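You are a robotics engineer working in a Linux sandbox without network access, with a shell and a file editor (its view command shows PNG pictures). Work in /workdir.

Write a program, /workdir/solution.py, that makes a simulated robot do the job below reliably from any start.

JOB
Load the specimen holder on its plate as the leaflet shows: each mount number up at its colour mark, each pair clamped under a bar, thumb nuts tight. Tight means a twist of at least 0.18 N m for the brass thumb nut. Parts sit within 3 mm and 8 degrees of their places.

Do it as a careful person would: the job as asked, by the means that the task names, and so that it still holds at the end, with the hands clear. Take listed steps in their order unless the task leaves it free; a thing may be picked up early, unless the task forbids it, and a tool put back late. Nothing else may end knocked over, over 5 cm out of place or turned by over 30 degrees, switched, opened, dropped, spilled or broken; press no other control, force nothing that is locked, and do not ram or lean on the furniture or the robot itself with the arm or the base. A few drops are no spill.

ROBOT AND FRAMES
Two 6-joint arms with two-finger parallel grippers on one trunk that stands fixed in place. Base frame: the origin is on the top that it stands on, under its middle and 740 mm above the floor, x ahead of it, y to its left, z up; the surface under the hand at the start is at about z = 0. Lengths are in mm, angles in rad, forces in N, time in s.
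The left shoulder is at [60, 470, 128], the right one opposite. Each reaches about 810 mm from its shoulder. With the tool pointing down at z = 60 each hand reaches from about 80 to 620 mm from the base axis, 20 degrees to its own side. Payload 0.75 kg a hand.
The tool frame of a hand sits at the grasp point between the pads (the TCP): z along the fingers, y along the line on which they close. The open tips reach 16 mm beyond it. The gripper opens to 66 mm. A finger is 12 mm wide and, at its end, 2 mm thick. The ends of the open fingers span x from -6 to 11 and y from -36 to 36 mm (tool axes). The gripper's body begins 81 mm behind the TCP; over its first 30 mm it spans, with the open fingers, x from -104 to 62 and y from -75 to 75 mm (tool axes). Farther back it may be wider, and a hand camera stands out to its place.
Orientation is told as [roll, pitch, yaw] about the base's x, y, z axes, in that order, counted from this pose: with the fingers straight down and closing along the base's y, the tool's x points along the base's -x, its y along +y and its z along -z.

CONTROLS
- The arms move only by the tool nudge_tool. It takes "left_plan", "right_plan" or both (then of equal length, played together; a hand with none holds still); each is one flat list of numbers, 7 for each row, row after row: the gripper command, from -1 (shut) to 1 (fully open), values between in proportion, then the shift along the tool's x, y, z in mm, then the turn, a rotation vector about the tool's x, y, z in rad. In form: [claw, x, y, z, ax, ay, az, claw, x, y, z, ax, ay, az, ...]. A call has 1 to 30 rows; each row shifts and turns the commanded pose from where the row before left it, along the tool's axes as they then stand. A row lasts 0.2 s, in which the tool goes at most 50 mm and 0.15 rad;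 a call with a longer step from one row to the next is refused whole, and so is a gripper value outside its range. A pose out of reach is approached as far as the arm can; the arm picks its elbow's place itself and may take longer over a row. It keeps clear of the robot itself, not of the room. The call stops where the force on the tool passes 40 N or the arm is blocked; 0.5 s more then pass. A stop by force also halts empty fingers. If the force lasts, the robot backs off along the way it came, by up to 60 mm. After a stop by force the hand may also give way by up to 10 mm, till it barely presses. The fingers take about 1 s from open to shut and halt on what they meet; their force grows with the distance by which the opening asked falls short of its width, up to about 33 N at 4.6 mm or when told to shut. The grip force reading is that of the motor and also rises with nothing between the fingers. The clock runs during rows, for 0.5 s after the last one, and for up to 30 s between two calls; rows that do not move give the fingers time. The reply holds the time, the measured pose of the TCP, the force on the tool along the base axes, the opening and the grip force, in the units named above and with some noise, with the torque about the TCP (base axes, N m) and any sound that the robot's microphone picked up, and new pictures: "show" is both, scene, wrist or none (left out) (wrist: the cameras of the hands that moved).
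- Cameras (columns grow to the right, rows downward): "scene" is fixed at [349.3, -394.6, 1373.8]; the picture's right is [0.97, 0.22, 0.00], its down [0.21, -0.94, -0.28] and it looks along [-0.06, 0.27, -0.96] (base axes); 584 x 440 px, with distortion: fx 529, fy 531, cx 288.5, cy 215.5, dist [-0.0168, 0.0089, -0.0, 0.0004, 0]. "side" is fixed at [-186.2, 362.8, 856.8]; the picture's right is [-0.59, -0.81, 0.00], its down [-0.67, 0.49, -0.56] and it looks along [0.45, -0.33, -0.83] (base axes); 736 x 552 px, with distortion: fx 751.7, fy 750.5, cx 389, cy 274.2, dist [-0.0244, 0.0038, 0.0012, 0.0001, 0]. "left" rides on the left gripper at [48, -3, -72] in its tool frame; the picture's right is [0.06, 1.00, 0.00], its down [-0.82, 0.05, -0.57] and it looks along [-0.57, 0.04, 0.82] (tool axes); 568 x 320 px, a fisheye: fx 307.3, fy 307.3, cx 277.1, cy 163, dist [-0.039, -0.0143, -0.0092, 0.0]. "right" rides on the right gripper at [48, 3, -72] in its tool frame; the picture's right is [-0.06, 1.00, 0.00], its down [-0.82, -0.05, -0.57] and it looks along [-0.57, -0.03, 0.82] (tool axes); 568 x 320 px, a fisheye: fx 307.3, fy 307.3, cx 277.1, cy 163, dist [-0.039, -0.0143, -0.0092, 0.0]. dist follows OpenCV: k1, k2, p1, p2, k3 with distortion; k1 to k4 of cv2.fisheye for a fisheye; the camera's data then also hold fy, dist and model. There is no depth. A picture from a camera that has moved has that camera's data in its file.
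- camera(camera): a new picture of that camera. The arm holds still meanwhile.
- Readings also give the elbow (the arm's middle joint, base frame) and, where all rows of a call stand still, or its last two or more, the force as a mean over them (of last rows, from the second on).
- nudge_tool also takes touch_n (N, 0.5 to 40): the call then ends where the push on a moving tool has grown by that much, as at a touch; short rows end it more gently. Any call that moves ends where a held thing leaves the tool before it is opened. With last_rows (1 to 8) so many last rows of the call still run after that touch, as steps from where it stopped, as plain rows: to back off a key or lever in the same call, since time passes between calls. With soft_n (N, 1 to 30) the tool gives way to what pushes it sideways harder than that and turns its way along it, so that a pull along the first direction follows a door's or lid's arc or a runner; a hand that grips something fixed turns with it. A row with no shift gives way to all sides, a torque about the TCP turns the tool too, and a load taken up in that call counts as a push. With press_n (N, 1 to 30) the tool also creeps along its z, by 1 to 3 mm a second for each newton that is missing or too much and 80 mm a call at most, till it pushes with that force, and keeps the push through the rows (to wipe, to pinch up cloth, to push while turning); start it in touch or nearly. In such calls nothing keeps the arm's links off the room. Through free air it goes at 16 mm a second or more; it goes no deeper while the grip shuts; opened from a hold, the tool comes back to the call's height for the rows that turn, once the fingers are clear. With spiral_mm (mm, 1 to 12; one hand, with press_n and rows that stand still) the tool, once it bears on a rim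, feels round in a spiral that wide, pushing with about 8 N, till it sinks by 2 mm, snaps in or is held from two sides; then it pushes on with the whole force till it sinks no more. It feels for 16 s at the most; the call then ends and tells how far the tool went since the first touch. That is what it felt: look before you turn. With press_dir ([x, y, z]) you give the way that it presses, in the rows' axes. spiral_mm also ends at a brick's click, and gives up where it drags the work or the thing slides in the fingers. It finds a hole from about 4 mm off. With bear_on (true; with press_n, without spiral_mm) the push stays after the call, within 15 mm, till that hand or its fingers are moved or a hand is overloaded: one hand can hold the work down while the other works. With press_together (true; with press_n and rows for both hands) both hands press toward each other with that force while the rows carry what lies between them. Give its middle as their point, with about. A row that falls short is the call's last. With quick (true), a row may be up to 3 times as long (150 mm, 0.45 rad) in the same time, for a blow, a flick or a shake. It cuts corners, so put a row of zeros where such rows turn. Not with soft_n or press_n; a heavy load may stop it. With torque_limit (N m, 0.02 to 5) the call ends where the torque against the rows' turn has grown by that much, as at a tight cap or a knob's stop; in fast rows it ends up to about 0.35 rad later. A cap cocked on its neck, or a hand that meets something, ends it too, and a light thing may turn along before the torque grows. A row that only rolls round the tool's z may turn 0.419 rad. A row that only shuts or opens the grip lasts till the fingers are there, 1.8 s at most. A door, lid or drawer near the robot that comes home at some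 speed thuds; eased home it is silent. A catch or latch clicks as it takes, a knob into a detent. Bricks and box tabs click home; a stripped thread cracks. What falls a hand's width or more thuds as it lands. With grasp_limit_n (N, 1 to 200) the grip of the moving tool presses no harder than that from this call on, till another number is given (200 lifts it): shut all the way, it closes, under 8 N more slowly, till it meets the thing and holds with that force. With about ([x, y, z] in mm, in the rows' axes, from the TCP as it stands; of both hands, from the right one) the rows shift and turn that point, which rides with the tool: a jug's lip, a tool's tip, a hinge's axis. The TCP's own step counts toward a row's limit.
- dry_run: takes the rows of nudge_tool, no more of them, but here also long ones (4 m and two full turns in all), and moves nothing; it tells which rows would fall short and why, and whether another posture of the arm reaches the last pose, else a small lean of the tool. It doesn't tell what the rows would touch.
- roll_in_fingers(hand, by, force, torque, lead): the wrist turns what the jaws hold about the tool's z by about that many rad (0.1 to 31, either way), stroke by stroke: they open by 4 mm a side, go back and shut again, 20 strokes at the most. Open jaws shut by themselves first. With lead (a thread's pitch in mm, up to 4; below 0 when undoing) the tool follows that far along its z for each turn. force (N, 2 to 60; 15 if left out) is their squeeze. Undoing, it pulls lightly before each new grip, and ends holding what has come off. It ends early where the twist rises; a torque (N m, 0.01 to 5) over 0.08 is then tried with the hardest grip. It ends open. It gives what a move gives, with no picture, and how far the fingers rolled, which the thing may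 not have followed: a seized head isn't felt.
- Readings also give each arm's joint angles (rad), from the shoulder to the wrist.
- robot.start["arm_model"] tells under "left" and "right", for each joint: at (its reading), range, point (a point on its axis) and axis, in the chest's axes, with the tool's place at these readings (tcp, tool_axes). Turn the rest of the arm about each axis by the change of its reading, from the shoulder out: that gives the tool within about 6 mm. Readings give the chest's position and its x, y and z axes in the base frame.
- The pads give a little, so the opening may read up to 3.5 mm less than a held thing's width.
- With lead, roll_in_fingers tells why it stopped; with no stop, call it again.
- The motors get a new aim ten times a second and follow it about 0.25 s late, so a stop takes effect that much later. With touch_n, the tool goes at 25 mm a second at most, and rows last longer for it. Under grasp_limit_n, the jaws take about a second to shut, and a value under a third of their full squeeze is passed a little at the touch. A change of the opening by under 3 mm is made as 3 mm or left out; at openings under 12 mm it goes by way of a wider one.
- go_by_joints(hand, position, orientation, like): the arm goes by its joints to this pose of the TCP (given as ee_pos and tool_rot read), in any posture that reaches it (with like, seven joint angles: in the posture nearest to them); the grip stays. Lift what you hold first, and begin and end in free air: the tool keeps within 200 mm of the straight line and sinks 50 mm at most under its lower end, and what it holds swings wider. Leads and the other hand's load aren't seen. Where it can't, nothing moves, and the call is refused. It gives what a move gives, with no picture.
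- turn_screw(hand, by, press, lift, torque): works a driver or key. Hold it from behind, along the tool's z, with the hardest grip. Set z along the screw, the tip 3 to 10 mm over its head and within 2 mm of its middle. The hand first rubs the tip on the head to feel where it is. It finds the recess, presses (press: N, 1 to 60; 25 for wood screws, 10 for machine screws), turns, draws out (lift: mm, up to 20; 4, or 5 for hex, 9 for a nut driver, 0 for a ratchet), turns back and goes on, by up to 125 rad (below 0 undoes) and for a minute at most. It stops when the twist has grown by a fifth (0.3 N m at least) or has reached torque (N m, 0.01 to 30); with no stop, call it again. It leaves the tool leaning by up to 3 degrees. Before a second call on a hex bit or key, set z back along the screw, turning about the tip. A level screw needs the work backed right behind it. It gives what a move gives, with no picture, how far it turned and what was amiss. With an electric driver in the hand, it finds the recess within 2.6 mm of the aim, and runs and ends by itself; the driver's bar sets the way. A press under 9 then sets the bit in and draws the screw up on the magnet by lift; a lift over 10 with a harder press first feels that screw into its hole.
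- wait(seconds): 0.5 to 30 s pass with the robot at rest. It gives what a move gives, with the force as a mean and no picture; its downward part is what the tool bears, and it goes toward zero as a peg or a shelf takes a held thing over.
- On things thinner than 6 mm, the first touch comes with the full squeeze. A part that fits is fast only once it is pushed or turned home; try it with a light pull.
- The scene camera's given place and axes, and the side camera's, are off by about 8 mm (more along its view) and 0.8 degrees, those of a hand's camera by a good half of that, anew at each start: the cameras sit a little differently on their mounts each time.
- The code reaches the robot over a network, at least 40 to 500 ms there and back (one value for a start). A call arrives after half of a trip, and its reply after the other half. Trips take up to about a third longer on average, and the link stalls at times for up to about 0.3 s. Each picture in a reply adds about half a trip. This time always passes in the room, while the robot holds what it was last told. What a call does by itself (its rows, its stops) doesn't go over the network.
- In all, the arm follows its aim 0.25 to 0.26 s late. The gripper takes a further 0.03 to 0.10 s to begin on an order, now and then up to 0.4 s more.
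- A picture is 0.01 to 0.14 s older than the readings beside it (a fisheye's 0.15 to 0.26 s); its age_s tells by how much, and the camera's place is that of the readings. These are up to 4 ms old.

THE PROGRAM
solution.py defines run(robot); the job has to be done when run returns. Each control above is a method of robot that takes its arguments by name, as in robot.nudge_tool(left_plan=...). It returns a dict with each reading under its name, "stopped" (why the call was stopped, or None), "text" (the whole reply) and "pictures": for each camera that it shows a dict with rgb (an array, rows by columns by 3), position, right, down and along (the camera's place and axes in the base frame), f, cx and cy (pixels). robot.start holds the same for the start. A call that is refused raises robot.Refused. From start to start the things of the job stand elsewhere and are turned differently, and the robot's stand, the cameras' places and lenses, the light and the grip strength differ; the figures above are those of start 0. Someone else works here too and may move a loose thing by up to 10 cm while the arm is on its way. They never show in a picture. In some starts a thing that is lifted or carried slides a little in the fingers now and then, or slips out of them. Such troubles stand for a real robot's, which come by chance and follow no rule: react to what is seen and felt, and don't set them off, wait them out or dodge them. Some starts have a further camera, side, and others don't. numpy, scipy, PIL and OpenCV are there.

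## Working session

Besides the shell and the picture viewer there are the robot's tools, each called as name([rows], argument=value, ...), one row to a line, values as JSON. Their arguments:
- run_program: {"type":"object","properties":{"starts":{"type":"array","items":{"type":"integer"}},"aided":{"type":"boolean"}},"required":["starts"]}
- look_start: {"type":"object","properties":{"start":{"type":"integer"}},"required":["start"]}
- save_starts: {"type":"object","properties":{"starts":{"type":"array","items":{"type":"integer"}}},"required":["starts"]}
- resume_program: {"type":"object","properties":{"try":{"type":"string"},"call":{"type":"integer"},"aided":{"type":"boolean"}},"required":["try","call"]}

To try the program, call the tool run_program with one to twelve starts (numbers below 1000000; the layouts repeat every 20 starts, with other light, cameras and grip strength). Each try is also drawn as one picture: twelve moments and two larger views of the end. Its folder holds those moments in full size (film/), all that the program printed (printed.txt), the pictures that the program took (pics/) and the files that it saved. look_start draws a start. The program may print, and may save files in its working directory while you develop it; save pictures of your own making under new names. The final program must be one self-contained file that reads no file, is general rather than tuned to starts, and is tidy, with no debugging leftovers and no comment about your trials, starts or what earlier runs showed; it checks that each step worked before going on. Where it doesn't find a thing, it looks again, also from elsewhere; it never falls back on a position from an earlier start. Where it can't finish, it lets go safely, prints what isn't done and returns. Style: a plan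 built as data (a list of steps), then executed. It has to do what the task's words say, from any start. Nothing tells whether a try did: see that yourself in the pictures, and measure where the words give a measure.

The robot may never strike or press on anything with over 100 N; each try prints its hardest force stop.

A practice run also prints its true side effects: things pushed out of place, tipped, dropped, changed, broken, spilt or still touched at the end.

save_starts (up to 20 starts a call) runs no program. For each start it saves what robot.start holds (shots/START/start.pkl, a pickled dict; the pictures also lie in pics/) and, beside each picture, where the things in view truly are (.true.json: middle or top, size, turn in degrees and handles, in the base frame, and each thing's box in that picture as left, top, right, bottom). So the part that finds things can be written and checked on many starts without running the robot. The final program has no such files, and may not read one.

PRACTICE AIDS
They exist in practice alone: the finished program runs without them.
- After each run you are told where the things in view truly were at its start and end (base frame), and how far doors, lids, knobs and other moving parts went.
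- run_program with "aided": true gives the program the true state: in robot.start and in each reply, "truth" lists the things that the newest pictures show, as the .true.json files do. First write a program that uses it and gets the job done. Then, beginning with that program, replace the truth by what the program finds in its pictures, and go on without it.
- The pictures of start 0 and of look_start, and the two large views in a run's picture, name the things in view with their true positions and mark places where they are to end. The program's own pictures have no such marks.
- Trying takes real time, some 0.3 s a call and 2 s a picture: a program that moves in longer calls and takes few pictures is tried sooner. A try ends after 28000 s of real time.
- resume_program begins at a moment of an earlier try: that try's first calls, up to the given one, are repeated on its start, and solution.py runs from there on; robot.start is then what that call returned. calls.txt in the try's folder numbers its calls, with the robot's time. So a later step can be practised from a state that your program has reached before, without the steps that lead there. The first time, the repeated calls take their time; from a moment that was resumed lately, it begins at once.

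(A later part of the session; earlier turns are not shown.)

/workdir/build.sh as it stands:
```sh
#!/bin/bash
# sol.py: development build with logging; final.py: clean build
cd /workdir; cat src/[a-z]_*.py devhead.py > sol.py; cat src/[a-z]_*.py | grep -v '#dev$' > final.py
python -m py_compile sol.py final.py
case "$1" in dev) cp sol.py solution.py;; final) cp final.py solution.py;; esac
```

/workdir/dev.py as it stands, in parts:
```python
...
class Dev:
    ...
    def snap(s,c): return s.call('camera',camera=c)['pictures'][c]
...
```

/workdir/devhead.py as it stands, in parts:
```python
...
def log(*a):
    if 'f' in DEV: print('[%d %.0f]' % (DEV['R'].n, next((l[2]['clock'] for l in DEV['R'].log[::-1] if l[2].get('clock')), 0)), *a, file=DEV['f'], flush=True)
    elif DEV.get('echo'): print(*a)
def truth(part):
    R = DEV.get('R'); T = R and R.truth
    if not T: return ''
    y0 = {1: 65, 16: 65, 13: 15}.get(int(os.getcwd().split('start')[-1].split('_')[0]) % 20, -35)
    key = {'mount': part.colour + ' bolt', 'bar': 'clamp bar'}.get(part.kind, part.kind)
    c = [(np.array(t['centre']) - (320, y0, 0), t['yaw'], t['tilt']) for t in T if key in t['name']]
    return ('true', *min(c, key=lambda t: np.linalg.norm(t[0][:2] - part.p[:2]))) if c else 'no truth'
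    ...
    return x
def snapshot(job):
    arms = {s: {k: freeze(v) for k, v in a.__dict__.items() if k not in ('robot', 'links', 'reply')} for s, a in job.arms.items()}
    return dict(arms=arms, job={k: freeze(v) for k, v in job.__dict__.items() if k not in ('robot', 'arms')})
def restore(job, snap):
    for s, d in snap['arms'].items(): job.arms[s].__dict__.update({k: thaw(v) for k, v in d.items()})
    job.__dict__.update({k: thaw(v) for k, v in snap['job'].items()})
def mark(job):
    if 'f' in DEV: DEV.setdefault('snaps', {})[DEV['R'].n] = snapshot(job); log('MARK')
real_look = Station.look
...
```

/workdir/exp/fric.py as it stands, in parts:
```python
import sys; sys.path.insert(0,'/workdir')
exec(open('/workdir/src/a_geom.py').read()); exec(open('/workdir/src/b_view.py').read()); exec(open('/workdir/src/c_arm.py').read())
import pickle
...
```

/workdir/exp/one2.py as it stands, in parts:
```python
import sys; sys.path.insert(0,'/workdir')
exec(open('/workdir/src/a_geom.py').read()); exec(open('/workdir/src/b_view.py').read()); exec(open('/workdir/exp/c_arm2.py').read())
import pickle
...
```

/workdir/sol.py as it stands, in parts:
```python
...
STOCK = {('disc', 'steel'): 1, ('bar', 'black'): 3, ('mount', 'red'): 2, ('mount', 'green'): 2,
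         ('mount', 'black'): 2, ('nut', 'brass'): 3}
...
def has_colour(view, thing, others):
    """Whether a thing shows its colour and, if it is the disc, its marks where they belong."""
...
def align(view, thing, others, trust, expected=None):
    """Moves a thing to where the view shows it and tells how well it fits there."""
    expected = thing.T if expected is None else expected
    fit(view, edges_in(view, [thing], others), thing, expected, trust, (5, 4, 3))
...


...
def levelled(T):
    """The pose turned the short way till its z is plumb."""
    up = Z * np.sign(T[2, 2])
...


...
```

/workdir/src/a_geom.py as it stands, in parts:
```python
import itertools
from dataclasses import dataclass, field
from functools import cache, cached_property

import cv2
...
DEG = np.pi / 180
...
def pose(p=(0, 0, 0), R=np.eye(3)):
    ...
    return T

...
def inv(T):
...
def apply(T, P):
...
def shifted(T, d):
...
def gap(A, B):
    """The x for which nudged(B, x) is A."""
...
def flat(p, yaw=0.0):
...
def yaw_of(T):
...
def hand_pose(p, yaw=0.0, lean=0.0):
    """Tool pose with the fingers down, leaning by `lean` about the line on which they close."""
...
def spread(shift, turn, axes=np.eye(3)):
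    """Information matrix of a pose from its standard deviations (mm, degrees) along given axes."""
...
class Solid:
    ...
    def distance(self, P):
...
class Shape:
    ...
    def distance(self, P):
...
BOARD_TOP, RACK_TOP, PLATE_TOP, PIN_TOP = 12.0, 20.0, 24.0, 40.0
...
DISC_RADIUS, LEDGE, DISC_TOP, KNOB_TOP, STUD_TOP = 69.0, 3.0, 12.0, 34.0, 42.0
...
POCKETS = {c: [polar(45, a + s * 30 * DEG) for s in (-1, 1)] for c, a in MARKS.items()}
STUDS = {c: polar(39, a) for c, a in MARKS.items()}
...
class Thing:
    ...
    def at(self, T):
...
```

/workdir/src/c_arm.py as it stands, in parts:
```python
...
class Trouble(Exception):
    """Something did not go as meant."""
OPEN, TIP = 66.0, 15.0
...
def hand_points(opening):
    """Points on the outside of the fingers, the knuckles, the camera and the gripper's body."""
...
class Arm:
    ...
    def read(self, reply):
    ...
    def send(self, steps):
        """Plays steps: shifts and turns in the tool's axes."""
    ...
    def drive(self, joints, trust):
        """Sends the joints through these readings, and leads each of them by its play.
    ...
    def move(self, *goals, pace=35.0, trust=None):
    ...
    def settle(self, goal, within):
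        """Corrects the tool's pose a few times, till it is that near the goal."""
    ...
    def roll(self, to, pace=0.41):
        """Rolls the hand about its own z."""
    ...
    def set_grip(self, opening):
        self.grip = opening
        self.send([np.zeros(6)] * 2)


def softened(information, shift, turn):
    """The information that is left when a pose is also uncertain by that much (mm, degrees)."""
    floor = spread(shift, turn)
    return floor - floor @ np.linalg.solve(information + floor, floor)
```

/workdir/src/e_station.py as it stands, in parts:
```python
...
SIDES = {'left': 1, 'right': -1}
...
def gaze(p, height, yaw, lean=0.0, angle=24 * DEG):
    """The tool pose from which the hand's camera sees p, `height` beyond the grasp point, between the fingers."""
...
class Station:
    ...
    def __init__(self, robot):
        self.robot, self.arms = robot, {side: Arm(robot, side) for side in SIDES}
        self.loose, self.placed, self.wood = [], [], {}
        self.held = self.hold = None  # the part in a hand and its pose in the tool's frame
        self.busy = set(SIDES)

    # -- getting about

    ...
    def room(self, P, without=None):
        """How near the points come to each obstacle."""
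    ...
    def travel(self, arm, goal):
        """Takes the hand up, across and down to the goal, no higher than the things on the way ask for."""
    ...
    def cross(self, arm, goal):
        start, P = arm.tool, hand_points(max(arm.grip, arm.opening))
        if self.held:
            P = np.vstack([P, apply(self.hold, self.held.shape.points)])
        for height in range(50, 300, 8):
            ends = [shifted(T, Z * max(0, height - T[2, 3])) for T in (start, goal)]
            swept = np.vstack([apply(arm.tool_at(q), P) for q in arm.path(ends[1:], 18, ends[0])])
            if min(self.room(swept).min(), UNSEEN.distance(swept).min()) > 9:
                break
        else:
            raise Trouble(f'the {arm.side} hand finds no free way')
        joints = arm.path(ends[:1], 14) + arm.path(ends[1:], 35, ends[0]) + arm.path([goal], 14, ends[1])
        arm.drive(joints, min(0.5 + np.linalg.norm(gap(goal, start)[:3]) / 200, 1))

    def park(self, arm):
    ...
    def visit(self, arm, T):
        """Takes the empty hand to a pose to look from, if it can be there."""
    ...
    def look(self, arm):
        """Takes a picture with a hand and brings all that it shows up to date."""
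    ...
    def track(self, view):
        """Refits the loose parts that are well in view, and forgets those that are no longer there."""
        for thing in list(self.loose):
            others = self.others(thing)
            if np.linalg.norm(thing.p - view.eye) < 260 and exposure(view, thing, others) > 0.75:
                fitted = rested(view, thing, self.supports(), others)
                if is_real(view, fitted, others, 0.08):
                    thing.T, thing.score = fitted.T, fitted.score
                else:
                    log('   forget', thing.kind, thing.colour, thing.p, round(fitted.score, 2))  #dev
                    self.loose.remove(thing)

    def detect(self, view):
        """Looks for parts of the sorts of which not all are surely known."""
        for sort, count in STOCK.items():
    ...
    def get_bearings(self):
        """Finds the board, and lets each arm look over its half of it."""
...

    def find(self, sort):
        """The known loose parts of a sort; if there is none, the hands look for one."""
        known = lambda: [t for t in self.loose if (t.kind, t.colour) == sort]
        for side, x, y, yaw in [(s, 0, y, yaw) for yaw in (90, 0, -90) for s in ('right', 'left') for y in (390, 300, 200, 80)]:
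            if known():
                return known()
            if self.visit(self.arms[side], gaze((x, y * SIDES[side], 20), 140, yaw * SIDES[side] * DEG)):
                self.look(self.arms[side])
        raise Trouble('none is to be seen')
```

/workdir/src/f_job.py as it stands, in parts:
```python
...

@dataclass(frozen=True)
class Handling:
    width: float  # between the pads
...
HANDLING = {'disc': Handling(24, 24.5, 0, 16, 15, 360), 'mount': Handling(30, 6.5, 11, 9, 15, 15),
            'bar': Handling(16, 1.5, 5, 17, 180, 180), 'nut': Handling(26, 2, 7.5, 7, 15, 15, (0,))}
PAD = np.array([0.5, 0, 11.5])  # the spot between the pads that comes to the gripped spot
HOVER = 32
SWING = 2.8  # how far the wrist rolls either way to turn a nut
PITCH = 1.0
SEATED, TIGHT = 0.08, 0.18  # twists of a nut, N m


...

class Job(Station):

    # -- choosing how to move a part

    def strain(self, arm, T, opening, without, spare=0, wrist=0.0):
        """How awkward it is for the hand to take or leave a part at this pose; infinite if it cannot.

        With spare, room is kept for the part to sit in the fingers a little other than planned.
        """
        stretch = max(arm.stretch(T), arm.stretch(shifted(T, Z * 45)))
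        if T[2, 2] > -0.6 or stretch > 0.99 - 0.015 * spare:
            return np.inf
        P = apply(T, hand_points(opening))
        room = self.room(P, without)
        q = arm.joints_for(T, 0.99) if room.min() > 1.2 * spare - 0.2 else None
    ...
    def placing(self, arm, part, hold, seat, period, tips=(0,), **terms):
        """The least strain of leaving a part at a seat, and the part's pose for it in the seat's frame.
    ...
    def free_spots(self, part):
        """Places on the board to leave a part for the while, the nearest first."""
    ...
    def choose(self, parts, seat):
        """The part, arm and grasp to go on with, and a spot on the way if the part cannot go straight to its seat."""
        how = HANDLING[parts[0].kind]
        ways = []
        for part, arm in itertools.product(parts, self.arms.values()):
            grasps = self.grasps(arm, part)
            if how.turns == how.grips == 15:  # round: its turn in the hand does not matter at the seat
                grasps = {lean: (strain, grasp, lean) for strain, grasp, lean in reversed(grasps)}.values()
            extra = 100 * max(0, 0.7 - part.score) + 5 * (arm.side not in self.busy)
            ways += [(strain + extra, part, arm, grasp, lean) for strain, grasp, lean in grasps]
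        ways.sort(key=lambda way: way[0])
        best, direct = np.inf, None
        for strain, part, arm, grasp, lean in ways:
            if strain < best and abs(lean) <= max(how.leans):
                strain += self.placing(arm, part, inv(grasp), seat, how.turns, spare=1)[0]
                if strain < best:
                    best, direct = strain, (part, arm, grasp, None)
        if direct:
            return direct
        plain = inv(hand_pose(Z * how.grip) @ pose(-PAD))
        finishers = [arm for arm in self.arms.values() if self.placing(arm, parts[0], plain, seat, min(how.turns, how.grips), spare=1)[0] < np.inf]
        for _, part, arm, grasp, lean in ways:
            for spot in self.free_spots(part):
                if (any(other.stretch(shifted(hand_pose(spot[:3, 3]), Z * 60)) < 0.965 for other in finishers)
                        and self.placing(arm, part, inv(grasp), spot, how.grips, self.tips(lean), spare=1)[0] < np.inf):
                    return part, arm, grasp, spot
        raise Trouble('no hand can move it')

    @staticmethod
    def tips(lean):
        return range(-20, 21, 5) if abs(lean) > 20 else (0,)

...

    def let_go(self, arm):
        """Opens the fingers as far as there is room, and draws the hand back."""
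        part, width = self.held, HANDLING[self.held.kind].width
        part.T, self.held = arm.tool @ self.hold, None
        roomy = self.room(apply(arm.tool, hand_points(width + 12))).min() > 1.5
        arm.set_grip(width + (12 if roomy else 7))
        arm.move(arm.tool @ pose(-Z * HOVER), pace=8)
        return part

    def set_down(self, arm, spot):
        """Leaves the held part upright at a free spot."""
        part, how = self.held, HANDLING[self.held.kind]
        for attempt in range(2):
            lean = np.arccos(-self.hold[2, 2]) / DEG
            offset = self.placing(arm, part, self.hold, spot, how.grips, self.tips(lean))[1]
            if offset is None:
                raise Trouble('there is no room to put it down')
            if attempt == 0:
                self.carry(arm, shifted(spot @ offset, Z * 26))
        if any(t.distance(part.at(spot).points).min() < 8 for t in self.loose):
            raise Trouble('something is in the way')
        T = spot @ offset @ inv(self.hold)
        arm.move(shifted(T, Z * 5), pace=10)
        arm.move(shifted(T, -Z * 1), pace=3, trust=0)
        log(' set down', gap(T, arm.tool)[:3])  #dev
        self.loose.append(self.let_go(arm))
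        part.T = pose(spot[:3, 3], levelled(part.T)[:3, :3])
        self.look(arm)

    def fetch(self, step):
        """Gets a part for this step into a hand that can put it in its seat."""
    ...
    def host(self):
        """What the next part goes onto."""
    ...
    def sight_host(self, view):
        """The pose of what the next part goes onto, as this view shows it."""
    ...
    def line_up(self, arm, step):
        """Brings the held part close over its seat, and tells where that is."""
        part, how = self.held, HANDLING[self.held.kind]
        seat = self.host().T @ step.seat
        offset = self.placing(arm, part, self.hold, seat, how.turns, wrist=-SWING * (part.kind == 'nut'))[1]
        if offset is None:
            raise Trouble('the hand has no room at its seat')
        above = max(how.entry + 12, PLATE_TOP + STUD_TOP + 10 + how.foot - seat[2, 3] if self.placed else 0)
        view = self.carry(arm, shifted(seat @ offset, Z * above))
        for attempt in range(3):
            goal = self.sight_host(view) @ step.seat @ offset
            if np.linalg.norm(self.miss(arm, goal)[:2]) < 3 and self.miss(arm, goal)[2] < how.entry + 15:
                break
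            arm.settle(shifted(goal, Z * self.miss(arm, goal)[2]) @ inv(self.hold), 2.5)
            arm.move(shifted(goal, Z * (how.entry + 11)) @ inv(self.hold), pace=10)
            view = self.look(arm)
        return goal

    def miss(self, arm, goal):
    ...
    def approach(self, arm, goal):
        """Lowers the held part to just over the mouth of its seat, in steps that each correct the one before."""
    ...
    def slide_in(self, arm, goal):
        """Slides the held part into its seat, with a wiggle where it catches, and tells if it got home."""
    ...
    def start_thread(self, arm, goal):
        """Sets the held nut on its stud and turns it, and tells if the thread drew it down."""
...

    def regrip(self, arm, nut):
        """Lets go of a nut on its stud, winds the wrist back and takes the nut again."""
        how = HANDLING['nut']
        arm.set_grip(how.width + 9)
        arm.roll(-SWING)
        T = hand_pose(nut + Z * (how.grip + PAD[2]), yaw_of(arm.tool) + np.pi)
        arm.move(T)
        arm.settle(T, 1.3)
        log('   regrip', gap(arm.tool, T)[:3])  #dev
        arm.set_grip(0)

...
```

```bash
cd /workdir && cp -r src bak/src_021 && python - <<'E'
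import re
p='src/f_job.py'; s=open(p).read()

s=s.replace('''PITCH = 1.0
SEATED, TIGHT = 0.08, 0.18  # twists of a nut, N m
''','''PITCH, STARTED = 1.0, 5.2  # the thread's, and how far over its seat a nut is after its first turn
SEATED, FIRM, TIGHT = 0.08, 0.13, 0.18  # twists of a nut, N m
''')
a=s.index('@dataclass(frozen=True)\nclass Step'); b=s.index('class Job(Station)')
s=s[:a]+'''@dataclass(frozen=True, eq=False)
class Step:
    """What is to be done with a part of a sort at a seat on the board (the disc) or on the disc (all others)."""
    name: str
    action: str
    sort: tuple
    seat: np.ndarray


PLAN = [Step('disc onto the pins', 'put', ('disc', 'steel'), pose(Z * PLATE_TOP))]
PLAN += [Step(f'{c} mount {i + 1} into its pocket', 'put', ('mount', c), pose(p + Z * (LEDGE + 11)))
         for c in MARKS for i, p in enumerate(POCKETS[c])]
PLAN += [Step(f'bar over the {c} pair', 'put', ('bar', 'black'), flat(p + Z * (LEDGE + 27), MARKS[c] + np.pi / 2))
         for c, p in STUDS.items()]
PLAN += [Step(f'nut {what} over the {c} pair', action, ('nut', 'brass'), pose(p + Z * (LEDGE + 39.5)))
         for c, p in STUDS.items() for action, what in (('put', 'onto the stud'), ('tighten', 'tight'))]


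'''+s[b:]

s=s.replace('''class Job(Station):

''','''class Job(Station):

    def __init__(self, robot):
        super().__init__(robot)
        self.done = {}  # the names of the steps that are done, with their parts

''')
s=s.replace("PLATE_TOP + STUD_TOP + 10 + how.foot","PLATE_TOP + STUD_TOP + 16 + how.foot")

a=s.index('    def regrip(self')
s=s[:a]+'''    def put(self, step):
        """Gets a part and puts it into its seat."""
        arm = self.fetch(step)
        kind = self.held.kind
        for attempt in range(4):
            goal = self.line_up(arm, step)
            self.approach(arm, goal)
            if self.start_thread(arm, goal) if kind == 'nut' else self.slide_in(arm, goal):
                break
            arm.move(shifted(arm.tool, Z * (HANDLING[kind].entry + 14 - self.miss(arm, goal)[2])), pace=8)
        else:
            raise Trouble('it does not go into its seat')
        part = self.held
        part.T, self.held = self.host().T @ shifted(step.seat, Z * STARTED * (kind == 'nut')), None
        self.placed.append(part)
        self.let_go(arm, kind)
        self.confirm(arm, part)
        return part

    def sits(self, view, part):
        """Where the view shows a placed part, if that is at its place."""
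        others = self.others(part)
        there = part.T if part.kind == 'disc' else self.sight_host(view) @ inv(self.host().T) @ part.T
        seen = part.at(there)
        match = align(view, seen, others, spread(2, np.array([2, 2, 5])))
        off = gap(seen.T, there)
        log(' sits', part.kind, match.hits, round(match.quality, 2), off[:3], off[3:] / DEG, truth(part))  #dev
        if (match.quality > 0.5 and np.linalg.norm(off[:2]) < 2.5 and abs(off[2]) < 4.5
                and np.linalg.norm(off[3:]) < 6.5 * DEG and has_colour(view, seen, others)):
            return seen.T

    def confirm(self, arm, part):
        """Makes sure that a placed part is at its place, by looks from other sides if need be."""
        for yaw in (None, 0, -90, 90):
            if yaw is None or self.visit(arm, gaze(part.p, 70, yaw * DEG)):
                seen = self.sits(self.look(arm), part)
                if seen is not None:
                    part.T = flat((*seen[:2, 3], PLATE_TOP), yaw_of(seen)) if part.kind == 'disc' else part.T
                    return
        self.placed.remove(part)
        self.done = {name: thing for name, thing in self.done.items() if thing is not part}
        self.lost = part
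        raise Trouble(f'the {part.kind} is not at its place')

    # -- tightening

    def regrip(self, arm, nut):
        """Opens the fingers round a nut on its stud, winds the wrist back and takes the nut again."""
        how = HANDLING['nut']
        arm.set_grip(how.width + 9)
        arm.roll(-SWING)
        T = hand_pose(nut + Z * (how.grip + PAD[2]), yaw_of(arm.tool) + np.pi)
        arm.move(T, pace=8)
        arm.settle(T, 1.3)
        log('   regrip', gap(arm.tool, T)[:3])  #dev
        arm.set_grip(0)
        if not -4 < arm.opening - how.width < 2:
            raise Trouble('the fingers did not close on the nut')

    def stroke(self, arm, free, pace):
        """Turns the gripped nut as far as the wrist goes, or till the twist grows no more; tells the most it was.

        The twists of the nut running free are gathered in free, as the wrist's own friction.
        """
        twists = [0.0]
        while arm.wrist < SWING - 0.1 and (max(twists) < FIRM or np.argmax(twists) > len(twists) - 4):
            arm.roll(min(arm.wrist + (0.1 if twists[-1] > SEATED else pace), SWING))
            twists.append(arm.twist - np.median(free))
            free += [arm.twist] * bool(max(twists[-2:]) < SEATED)
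            if len(twists) > 80:
                raise Trouble('the wrist does not turn')
        log('   stroke', np.array(twists[1:]), round(np.median(free), 3), arm.reply[arm.side + '_ft_force'], arm.opening, arm.reply[arm.side + '_grasp_force'])  #dev
        return max(twists)

    def tighten(self, step):
        """Turns a nut down stroke by stroke, and then takes it anew and twists it till it has often enough been tight."""
        seat = self.host().T @ step.seat
        nut = min(self.placed, key=lambda part: np.linalg.norm(part.p - seat[:3, 3]))
        ways = [(*self.placing(arm, nut, STRAIGHT['nut'], seat, 15, wrist=-SWING), arm) for arm in self.arms.values()]
        _, offset, arm = min(ways, key=lambda way: way[0] + 20 * (way[2].side not in self.busy))
        if offset is None:
            raise Trouble('the hand has no room at the nut')
        arm.grip = HANDLING['nut'].width + 9
        self.travel(arm, shifted(nut.T @ offset, Z * HOVER) @ inv(STRAIGHT['nut']))
        there = (self.sight_host(self.look(arm)) @ step.seat)[:3, 3]
        arm.settle(shifted(arm.tool, (there - apply(arm.tool, PAD)) * (1, 1, 0)), 2)
        free, peaks = [0.03], []
        for _ in range(18):
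            self.regrip(arm, there + Z * (nut.p[2] - seat[2, 3]))
            peak = self.stroke(arm, free, 0.2 if peaks else 0.41)
            log('     ', round(nut.p[2] - seat[2, 3], 1), truth(nut))  #dev
            nut.T = shifted(nut.T, -Z * min(PITCH * (arm.wrist + SWING) / (2 * np.pi), nut.p[2] - seat[2, 3]))
            if peak > FIRM:
                peaks.append(peak)
            if len(peaks) > 3 and sum(peak > TIGHT + 0.02 for peak in peaks) > 2 or len(peaks) > 7:
                break
        self.let_go(arm, 'nut')
        if max(peaks, default=0) < TIGHT:
            raise Trouble('the nut does not get tight')
        nut.T = seat
        self.confirm(arm, nut)
        return nut

    # -- the whole job

    def recover(self):
        """Frees the hand after trouble: it draws back, and puts down what it still holds."""
        for arm in [self.arms[side] for side in self.busy]:
            if not self.held:
                arm.back_off(min(OPEN, arm.opening + 9) if arm.opening > 5 else arm.grip)
            for attempt in range(3):
                if self.held:
                    with suppress(Trouble):
                        self.put_aside(arm)

    def put_aside(self, arm):
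        part = self.held
        part.T = arm.tool @ self.hold
        arm.back_off(0)
        if arm.opening < HANDLING[part.kind].width - 6:
            self.lost, self.held = part, None
            return
        for spot in self.free_spots(part):
            if self.placing(arm, part, self.hold, spot, HANDLING[part.kind].grips, self.tips(self.hold), spare=1)[0] < np.inf:
                return self.set_down(arm, spot)

    def to_do(self):
        return [step for step in PLAN if step.name not in self.done]

    def run(self):
        failures = Counter()
        try:
            self.get_bearings()
            while self.to_do() and failures[self.to_do()[0]] < 4:
                step = self.to_do()[0]
                log('STEP', step.name); mark(self)  #dev
                try:
                    self.done[step.name] = getattr(self, step.action)(step)
                except Trouble as trouble:
                    print(f'{step.name}: {trouble}')
                    log('TROUBLE', trouble, self.held and (self.held.kind, (self.arms[min(self.busy)].tool @ self.hold)[:3, 3], truth(self.held.at(self.arms[min(self.busy)].tool @ self.hold))))  #dev
                    failures[step] += 1
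                    self.recover()
        except Trouble as trouble:
            print(trouble)
        for side in sorted(self.busy):
            with suppress(Trouble):
                self.park(self.arms[side])
        for step in self.to_do():
            print('Not done:', step.name)


def run(robot):
    Job(robot).run()
'''
s=s.replace('''HOVER = 32
''','''STRAIGHT = {kind: inv(hand_pose(Z * how.grip) @ pose(-PAD)) for kind, how in HANDLING.items()}  # plain holds
HOVER = 32
''')
s=s.replace('''        plain = inv(hand_pose(Z * how.grip) @ pose(-PAD))
''','''        plain = STRAIGHT[parts[0].kind]
''')
s=s.replace("self.tips(lean), spare=1)[0] < np.inf):\n                    return part","self.tips(inv(grasp)), spare=1)[0] < np.inf):\n                    return part")
s=s.replace('''    def tips(lean):
        return range(-20, 21, 5) if abs(lean) > 20 else (0,)''','''    def tips(hold):
        return range(-20, 21, 5) if -hold[2, 2] < np.cos(21 * DEG) else (0,)''')
s=s.replace('''            lean = np.arccos(-self.hold[2, 2]) / DEG
            offset = self.placing(arm, part, self.hold, spot, how.grips, self.tips(lean))[1]''','''            offset = self.placing(arm, part, self.hold, spot, how.grips, self.tips(self.hold))[1]''')
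a=s.index('    def let_go(self'); b=s.index('    def set_down(')
s=s[:a]+'''    def let_go(self, arm, kind):
        """Opens the fingers as far as there is room, and draws the hand back."""
        width = HANDLING[kind].width
        roomy = self.room(apply(arm.tool, hand_points(width + 12))).min() > 1.5
        arm.set_grip(width + (12 if roomy else 7))
        arm.move(arm.tool @ pose(-Z * HOVER), pace=8)

'''+s[b:]
s=s.replace('''        self.loose.append(self.let_go(arm))
        part.T = pose(spot[:3, 3], levelled(part.T)[:3, :3])
        self.look(arm)''','''        part.T, self.held = pose(spot[:3, 3], levelled(arm.tool @ self.hold)[:3, :3]), None
        self.loose.append(part)
        self.let_go(arm, part.kind)
        self.look(arm)''')
open(p,'w').write(s)

p='src/a_geom.py'; s=open(p).read()
s=s.replace("import itertools\n","import itertools\nfrom collections import Counter\nfrom contextlib import suppress\n")
open(p,'w').write(s)

p='src/c_arm.py'; s=open(p).read()
s=s.replace('''        self.send([np.zeros(6)] * 2)
''','''        self.send([np.zeros(6)] * 2)

    def back_off(self, opening):
        """Sets the grip and draws the hand back along its fingers, as far as it will go."""
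        with suppress(Trouble):
            self.set_grip(opening)
        with suppress(Trouble):
            self.send([np.r_[-8 * Z, 0, 0, 0]] * 5)
        self.aim = self.q.copy()
''')
open(p,'w').write(s)

p='src/e_station.py'; s=open(p).read()
s=s.replace('''        for height in range(50, 300, 8):''','''        far = np.linalg.norm(gap(goal, start)[:3])
        for height in range(50, 300, 8):''')
s=s.replace("UNSEEN.distance(swept).min()) > 9:","UNSEEN.distance(swept).min()) > 9 + min(9, far / 35):")
s=s.replace("        arm.drive(joints, min(0.5 + np.linalg.norm(gap(goal, start)[:3]) / 200, 1))\n","        arm.drive(joints, min(0.5 + far / 200, 1))\n        log('  crossed', round(far), gap(arm.tool, goal)[:3])  #dev\n")
s=s.replace("        self.busy = set(SIDES)\n","        self.busy = set(SIDES)\n        self.lost = None  # a part that has to be found again, where it was last\n")
a=s.index('    def find(self')
s=s[:a]+'''    def known(self, sort):
        return [t for t in self.others() if (t.kind, t.colour) == sort]

    def search(self, near, found):
        """Looks round, from near a point outward, till found() holds."""
        grid = [np.array([x, y, 20.0]) for x in (-150, -50, 50) for y in range(-450, 451, 90)]
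        grid.sort(key=lambda p: np.linalg.norm(p - near))
        looks = [(near, 110, yaw) for yaw in (0, 90, -90)] + [(p, 150, yaw) for yaw in (0, 90, -90) for p in grid]
        for p, height, yaw in looks:
            if found():
                return
            for arm in sorted(self.arms.values(), key=lambda arm: -p[1] * SIDES[arm.side] - 80 * (arm.side in self.busy)):
                if self.visit(arm, gaze(p, height, yaw * SIDES[arm.side] * DEG)):
                    self.look(arm)
                    break
        raise Trouble('it is not to be seen')

    def find(self, sort):
        """The loose parts of a sort; if one was lost, or none is known, the hands first look for it."""
        loose = lambda: [t for t in self.known(sort) if t in self.loose]
        if self.lost:
            lost, self.lost = self.lost, None
            self.search(lost.p * (1, 1, 0) + 20 * Z, lambda: len(self.known((lost.kind, lost.colour))) == STOCK[lost.kind, lost.colour])
        self.search(self.last_seen.get(sort, 20 * Z), loose)
        return loose()
'''
s=s.replace("self.loose, self.placed, self.wood = [], [], {}","self.loose, self.placed, self.wood, self.last_seen = [], [], {}, {}")
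s=s.replace("                    self.loose.remove(thing)\n\n    def detect","                    self.loose.remove(thing)\n                    self.last_seen[thing.kind, thing.colour] = thing.p\n\n    def detect")
open(p,'w').write(s)

p='devhead.py'; s=open(p).read()
s=s.replace('''def snapshot(job):''','''def snapshot(job):
    done = {k: job.placed.index(v) for k, v in job.done.items()}''')
s=s.replace("if k not in ('robot', 'arms')})","if k not in ('robot', 'arms', 'done')}, done=done)")
s=s.replace('''snap['job'].items()})
''','''snap['job'].items()})
    job.done = {k: job.placed[i] for k, i in snap.get('done', {}).items()}
''')
open(p,'w').write(s)
E
./build.sh dev; grep -n "def choose" -A32 src/f_job.py | head -50
```

```text
105:    def choose(self, parts, seat):
106-        """The part, arm and grasp to go on with, and a spot on the way if the part cannot go straight to its seat."""
107-        how = HANDLING[parts[0].kind]
108-        ways = []
109-        for part, arm in itertools.product(parts, self.arms.values()):
110-            grasps = self.grasps(arm, part)
111-            if how.turns == how.grips == 15:  # round: its turn in the hand does not matter at the seat
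112-                grasps = {lean: (strain, grasp, lean) for strain, grasp, lean in reversed(grasps)}.values()
113-            extra = 100 * max(0, 0.7 - part.score) + 5 * (arm.side not in self.busy)
114-            ways += [(strain + extra, part, arm, grasp, lean) for strain, grasp, lean in grasps]
115-        ways.sort(key=lambda way: way[0])
116-        best, direct = np.inf, None
117-        for strain, part, arm, grasp, lean in ways:
118-            if strain < best and abs(lean) <= max(how.leans):
119-                strain += self.placing(arm, part, inv(grasp), seat, how.turns, spare=1)[0]
120-                if strain < best:
121-                    best, direct = strain, (part, arm, grasp, None)
122-        if direct:
123-            return direct
124-        plain = STRAIGHT[parts[0].kind]
125-        finishers = [arm for arm in self.arms.values() if self.placing(arm, parts[0], plain, seat, min(how.turns, how.grips), spare=1)[0] < np.inf]
126-        for _, part, arm, grasp, lean in ways:
127-            for spot in self.free_spots(part):
128-                if (any(other.stretch(shifted(hand_pose(spot[:3, 3]), Z * 60)) < 0.965 for other in finishers)
129-                        and self.placing(arm, part, inv(grasp), spot, how.grips, self.tips(inv(grasp)), spare=1)[0] < np.inf):
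130-                    return part, arm, grasp, spot
131-        raise Trouble('no hand can move it')
132-
133-    @staticmethod
134-    def tips(hold):
135-        return range(-20, 21, 5) if -hold[2, 2] < np.cos(21 * DEG) else (0,)
136-
137-    # -- taking and leaving
```

```bash
cd /workdir && python - <<'E'
p='src/e_station.py'; s=open(p).read()
s=s.replace('''                    break
        raise Trouble('it is not to be seen')''','''                    break
        if not found():
            raise Trouble('it is not to be seen')''')
open(p,'w').write(s)
E
./build.sh dev
```

```text
(no output)
```

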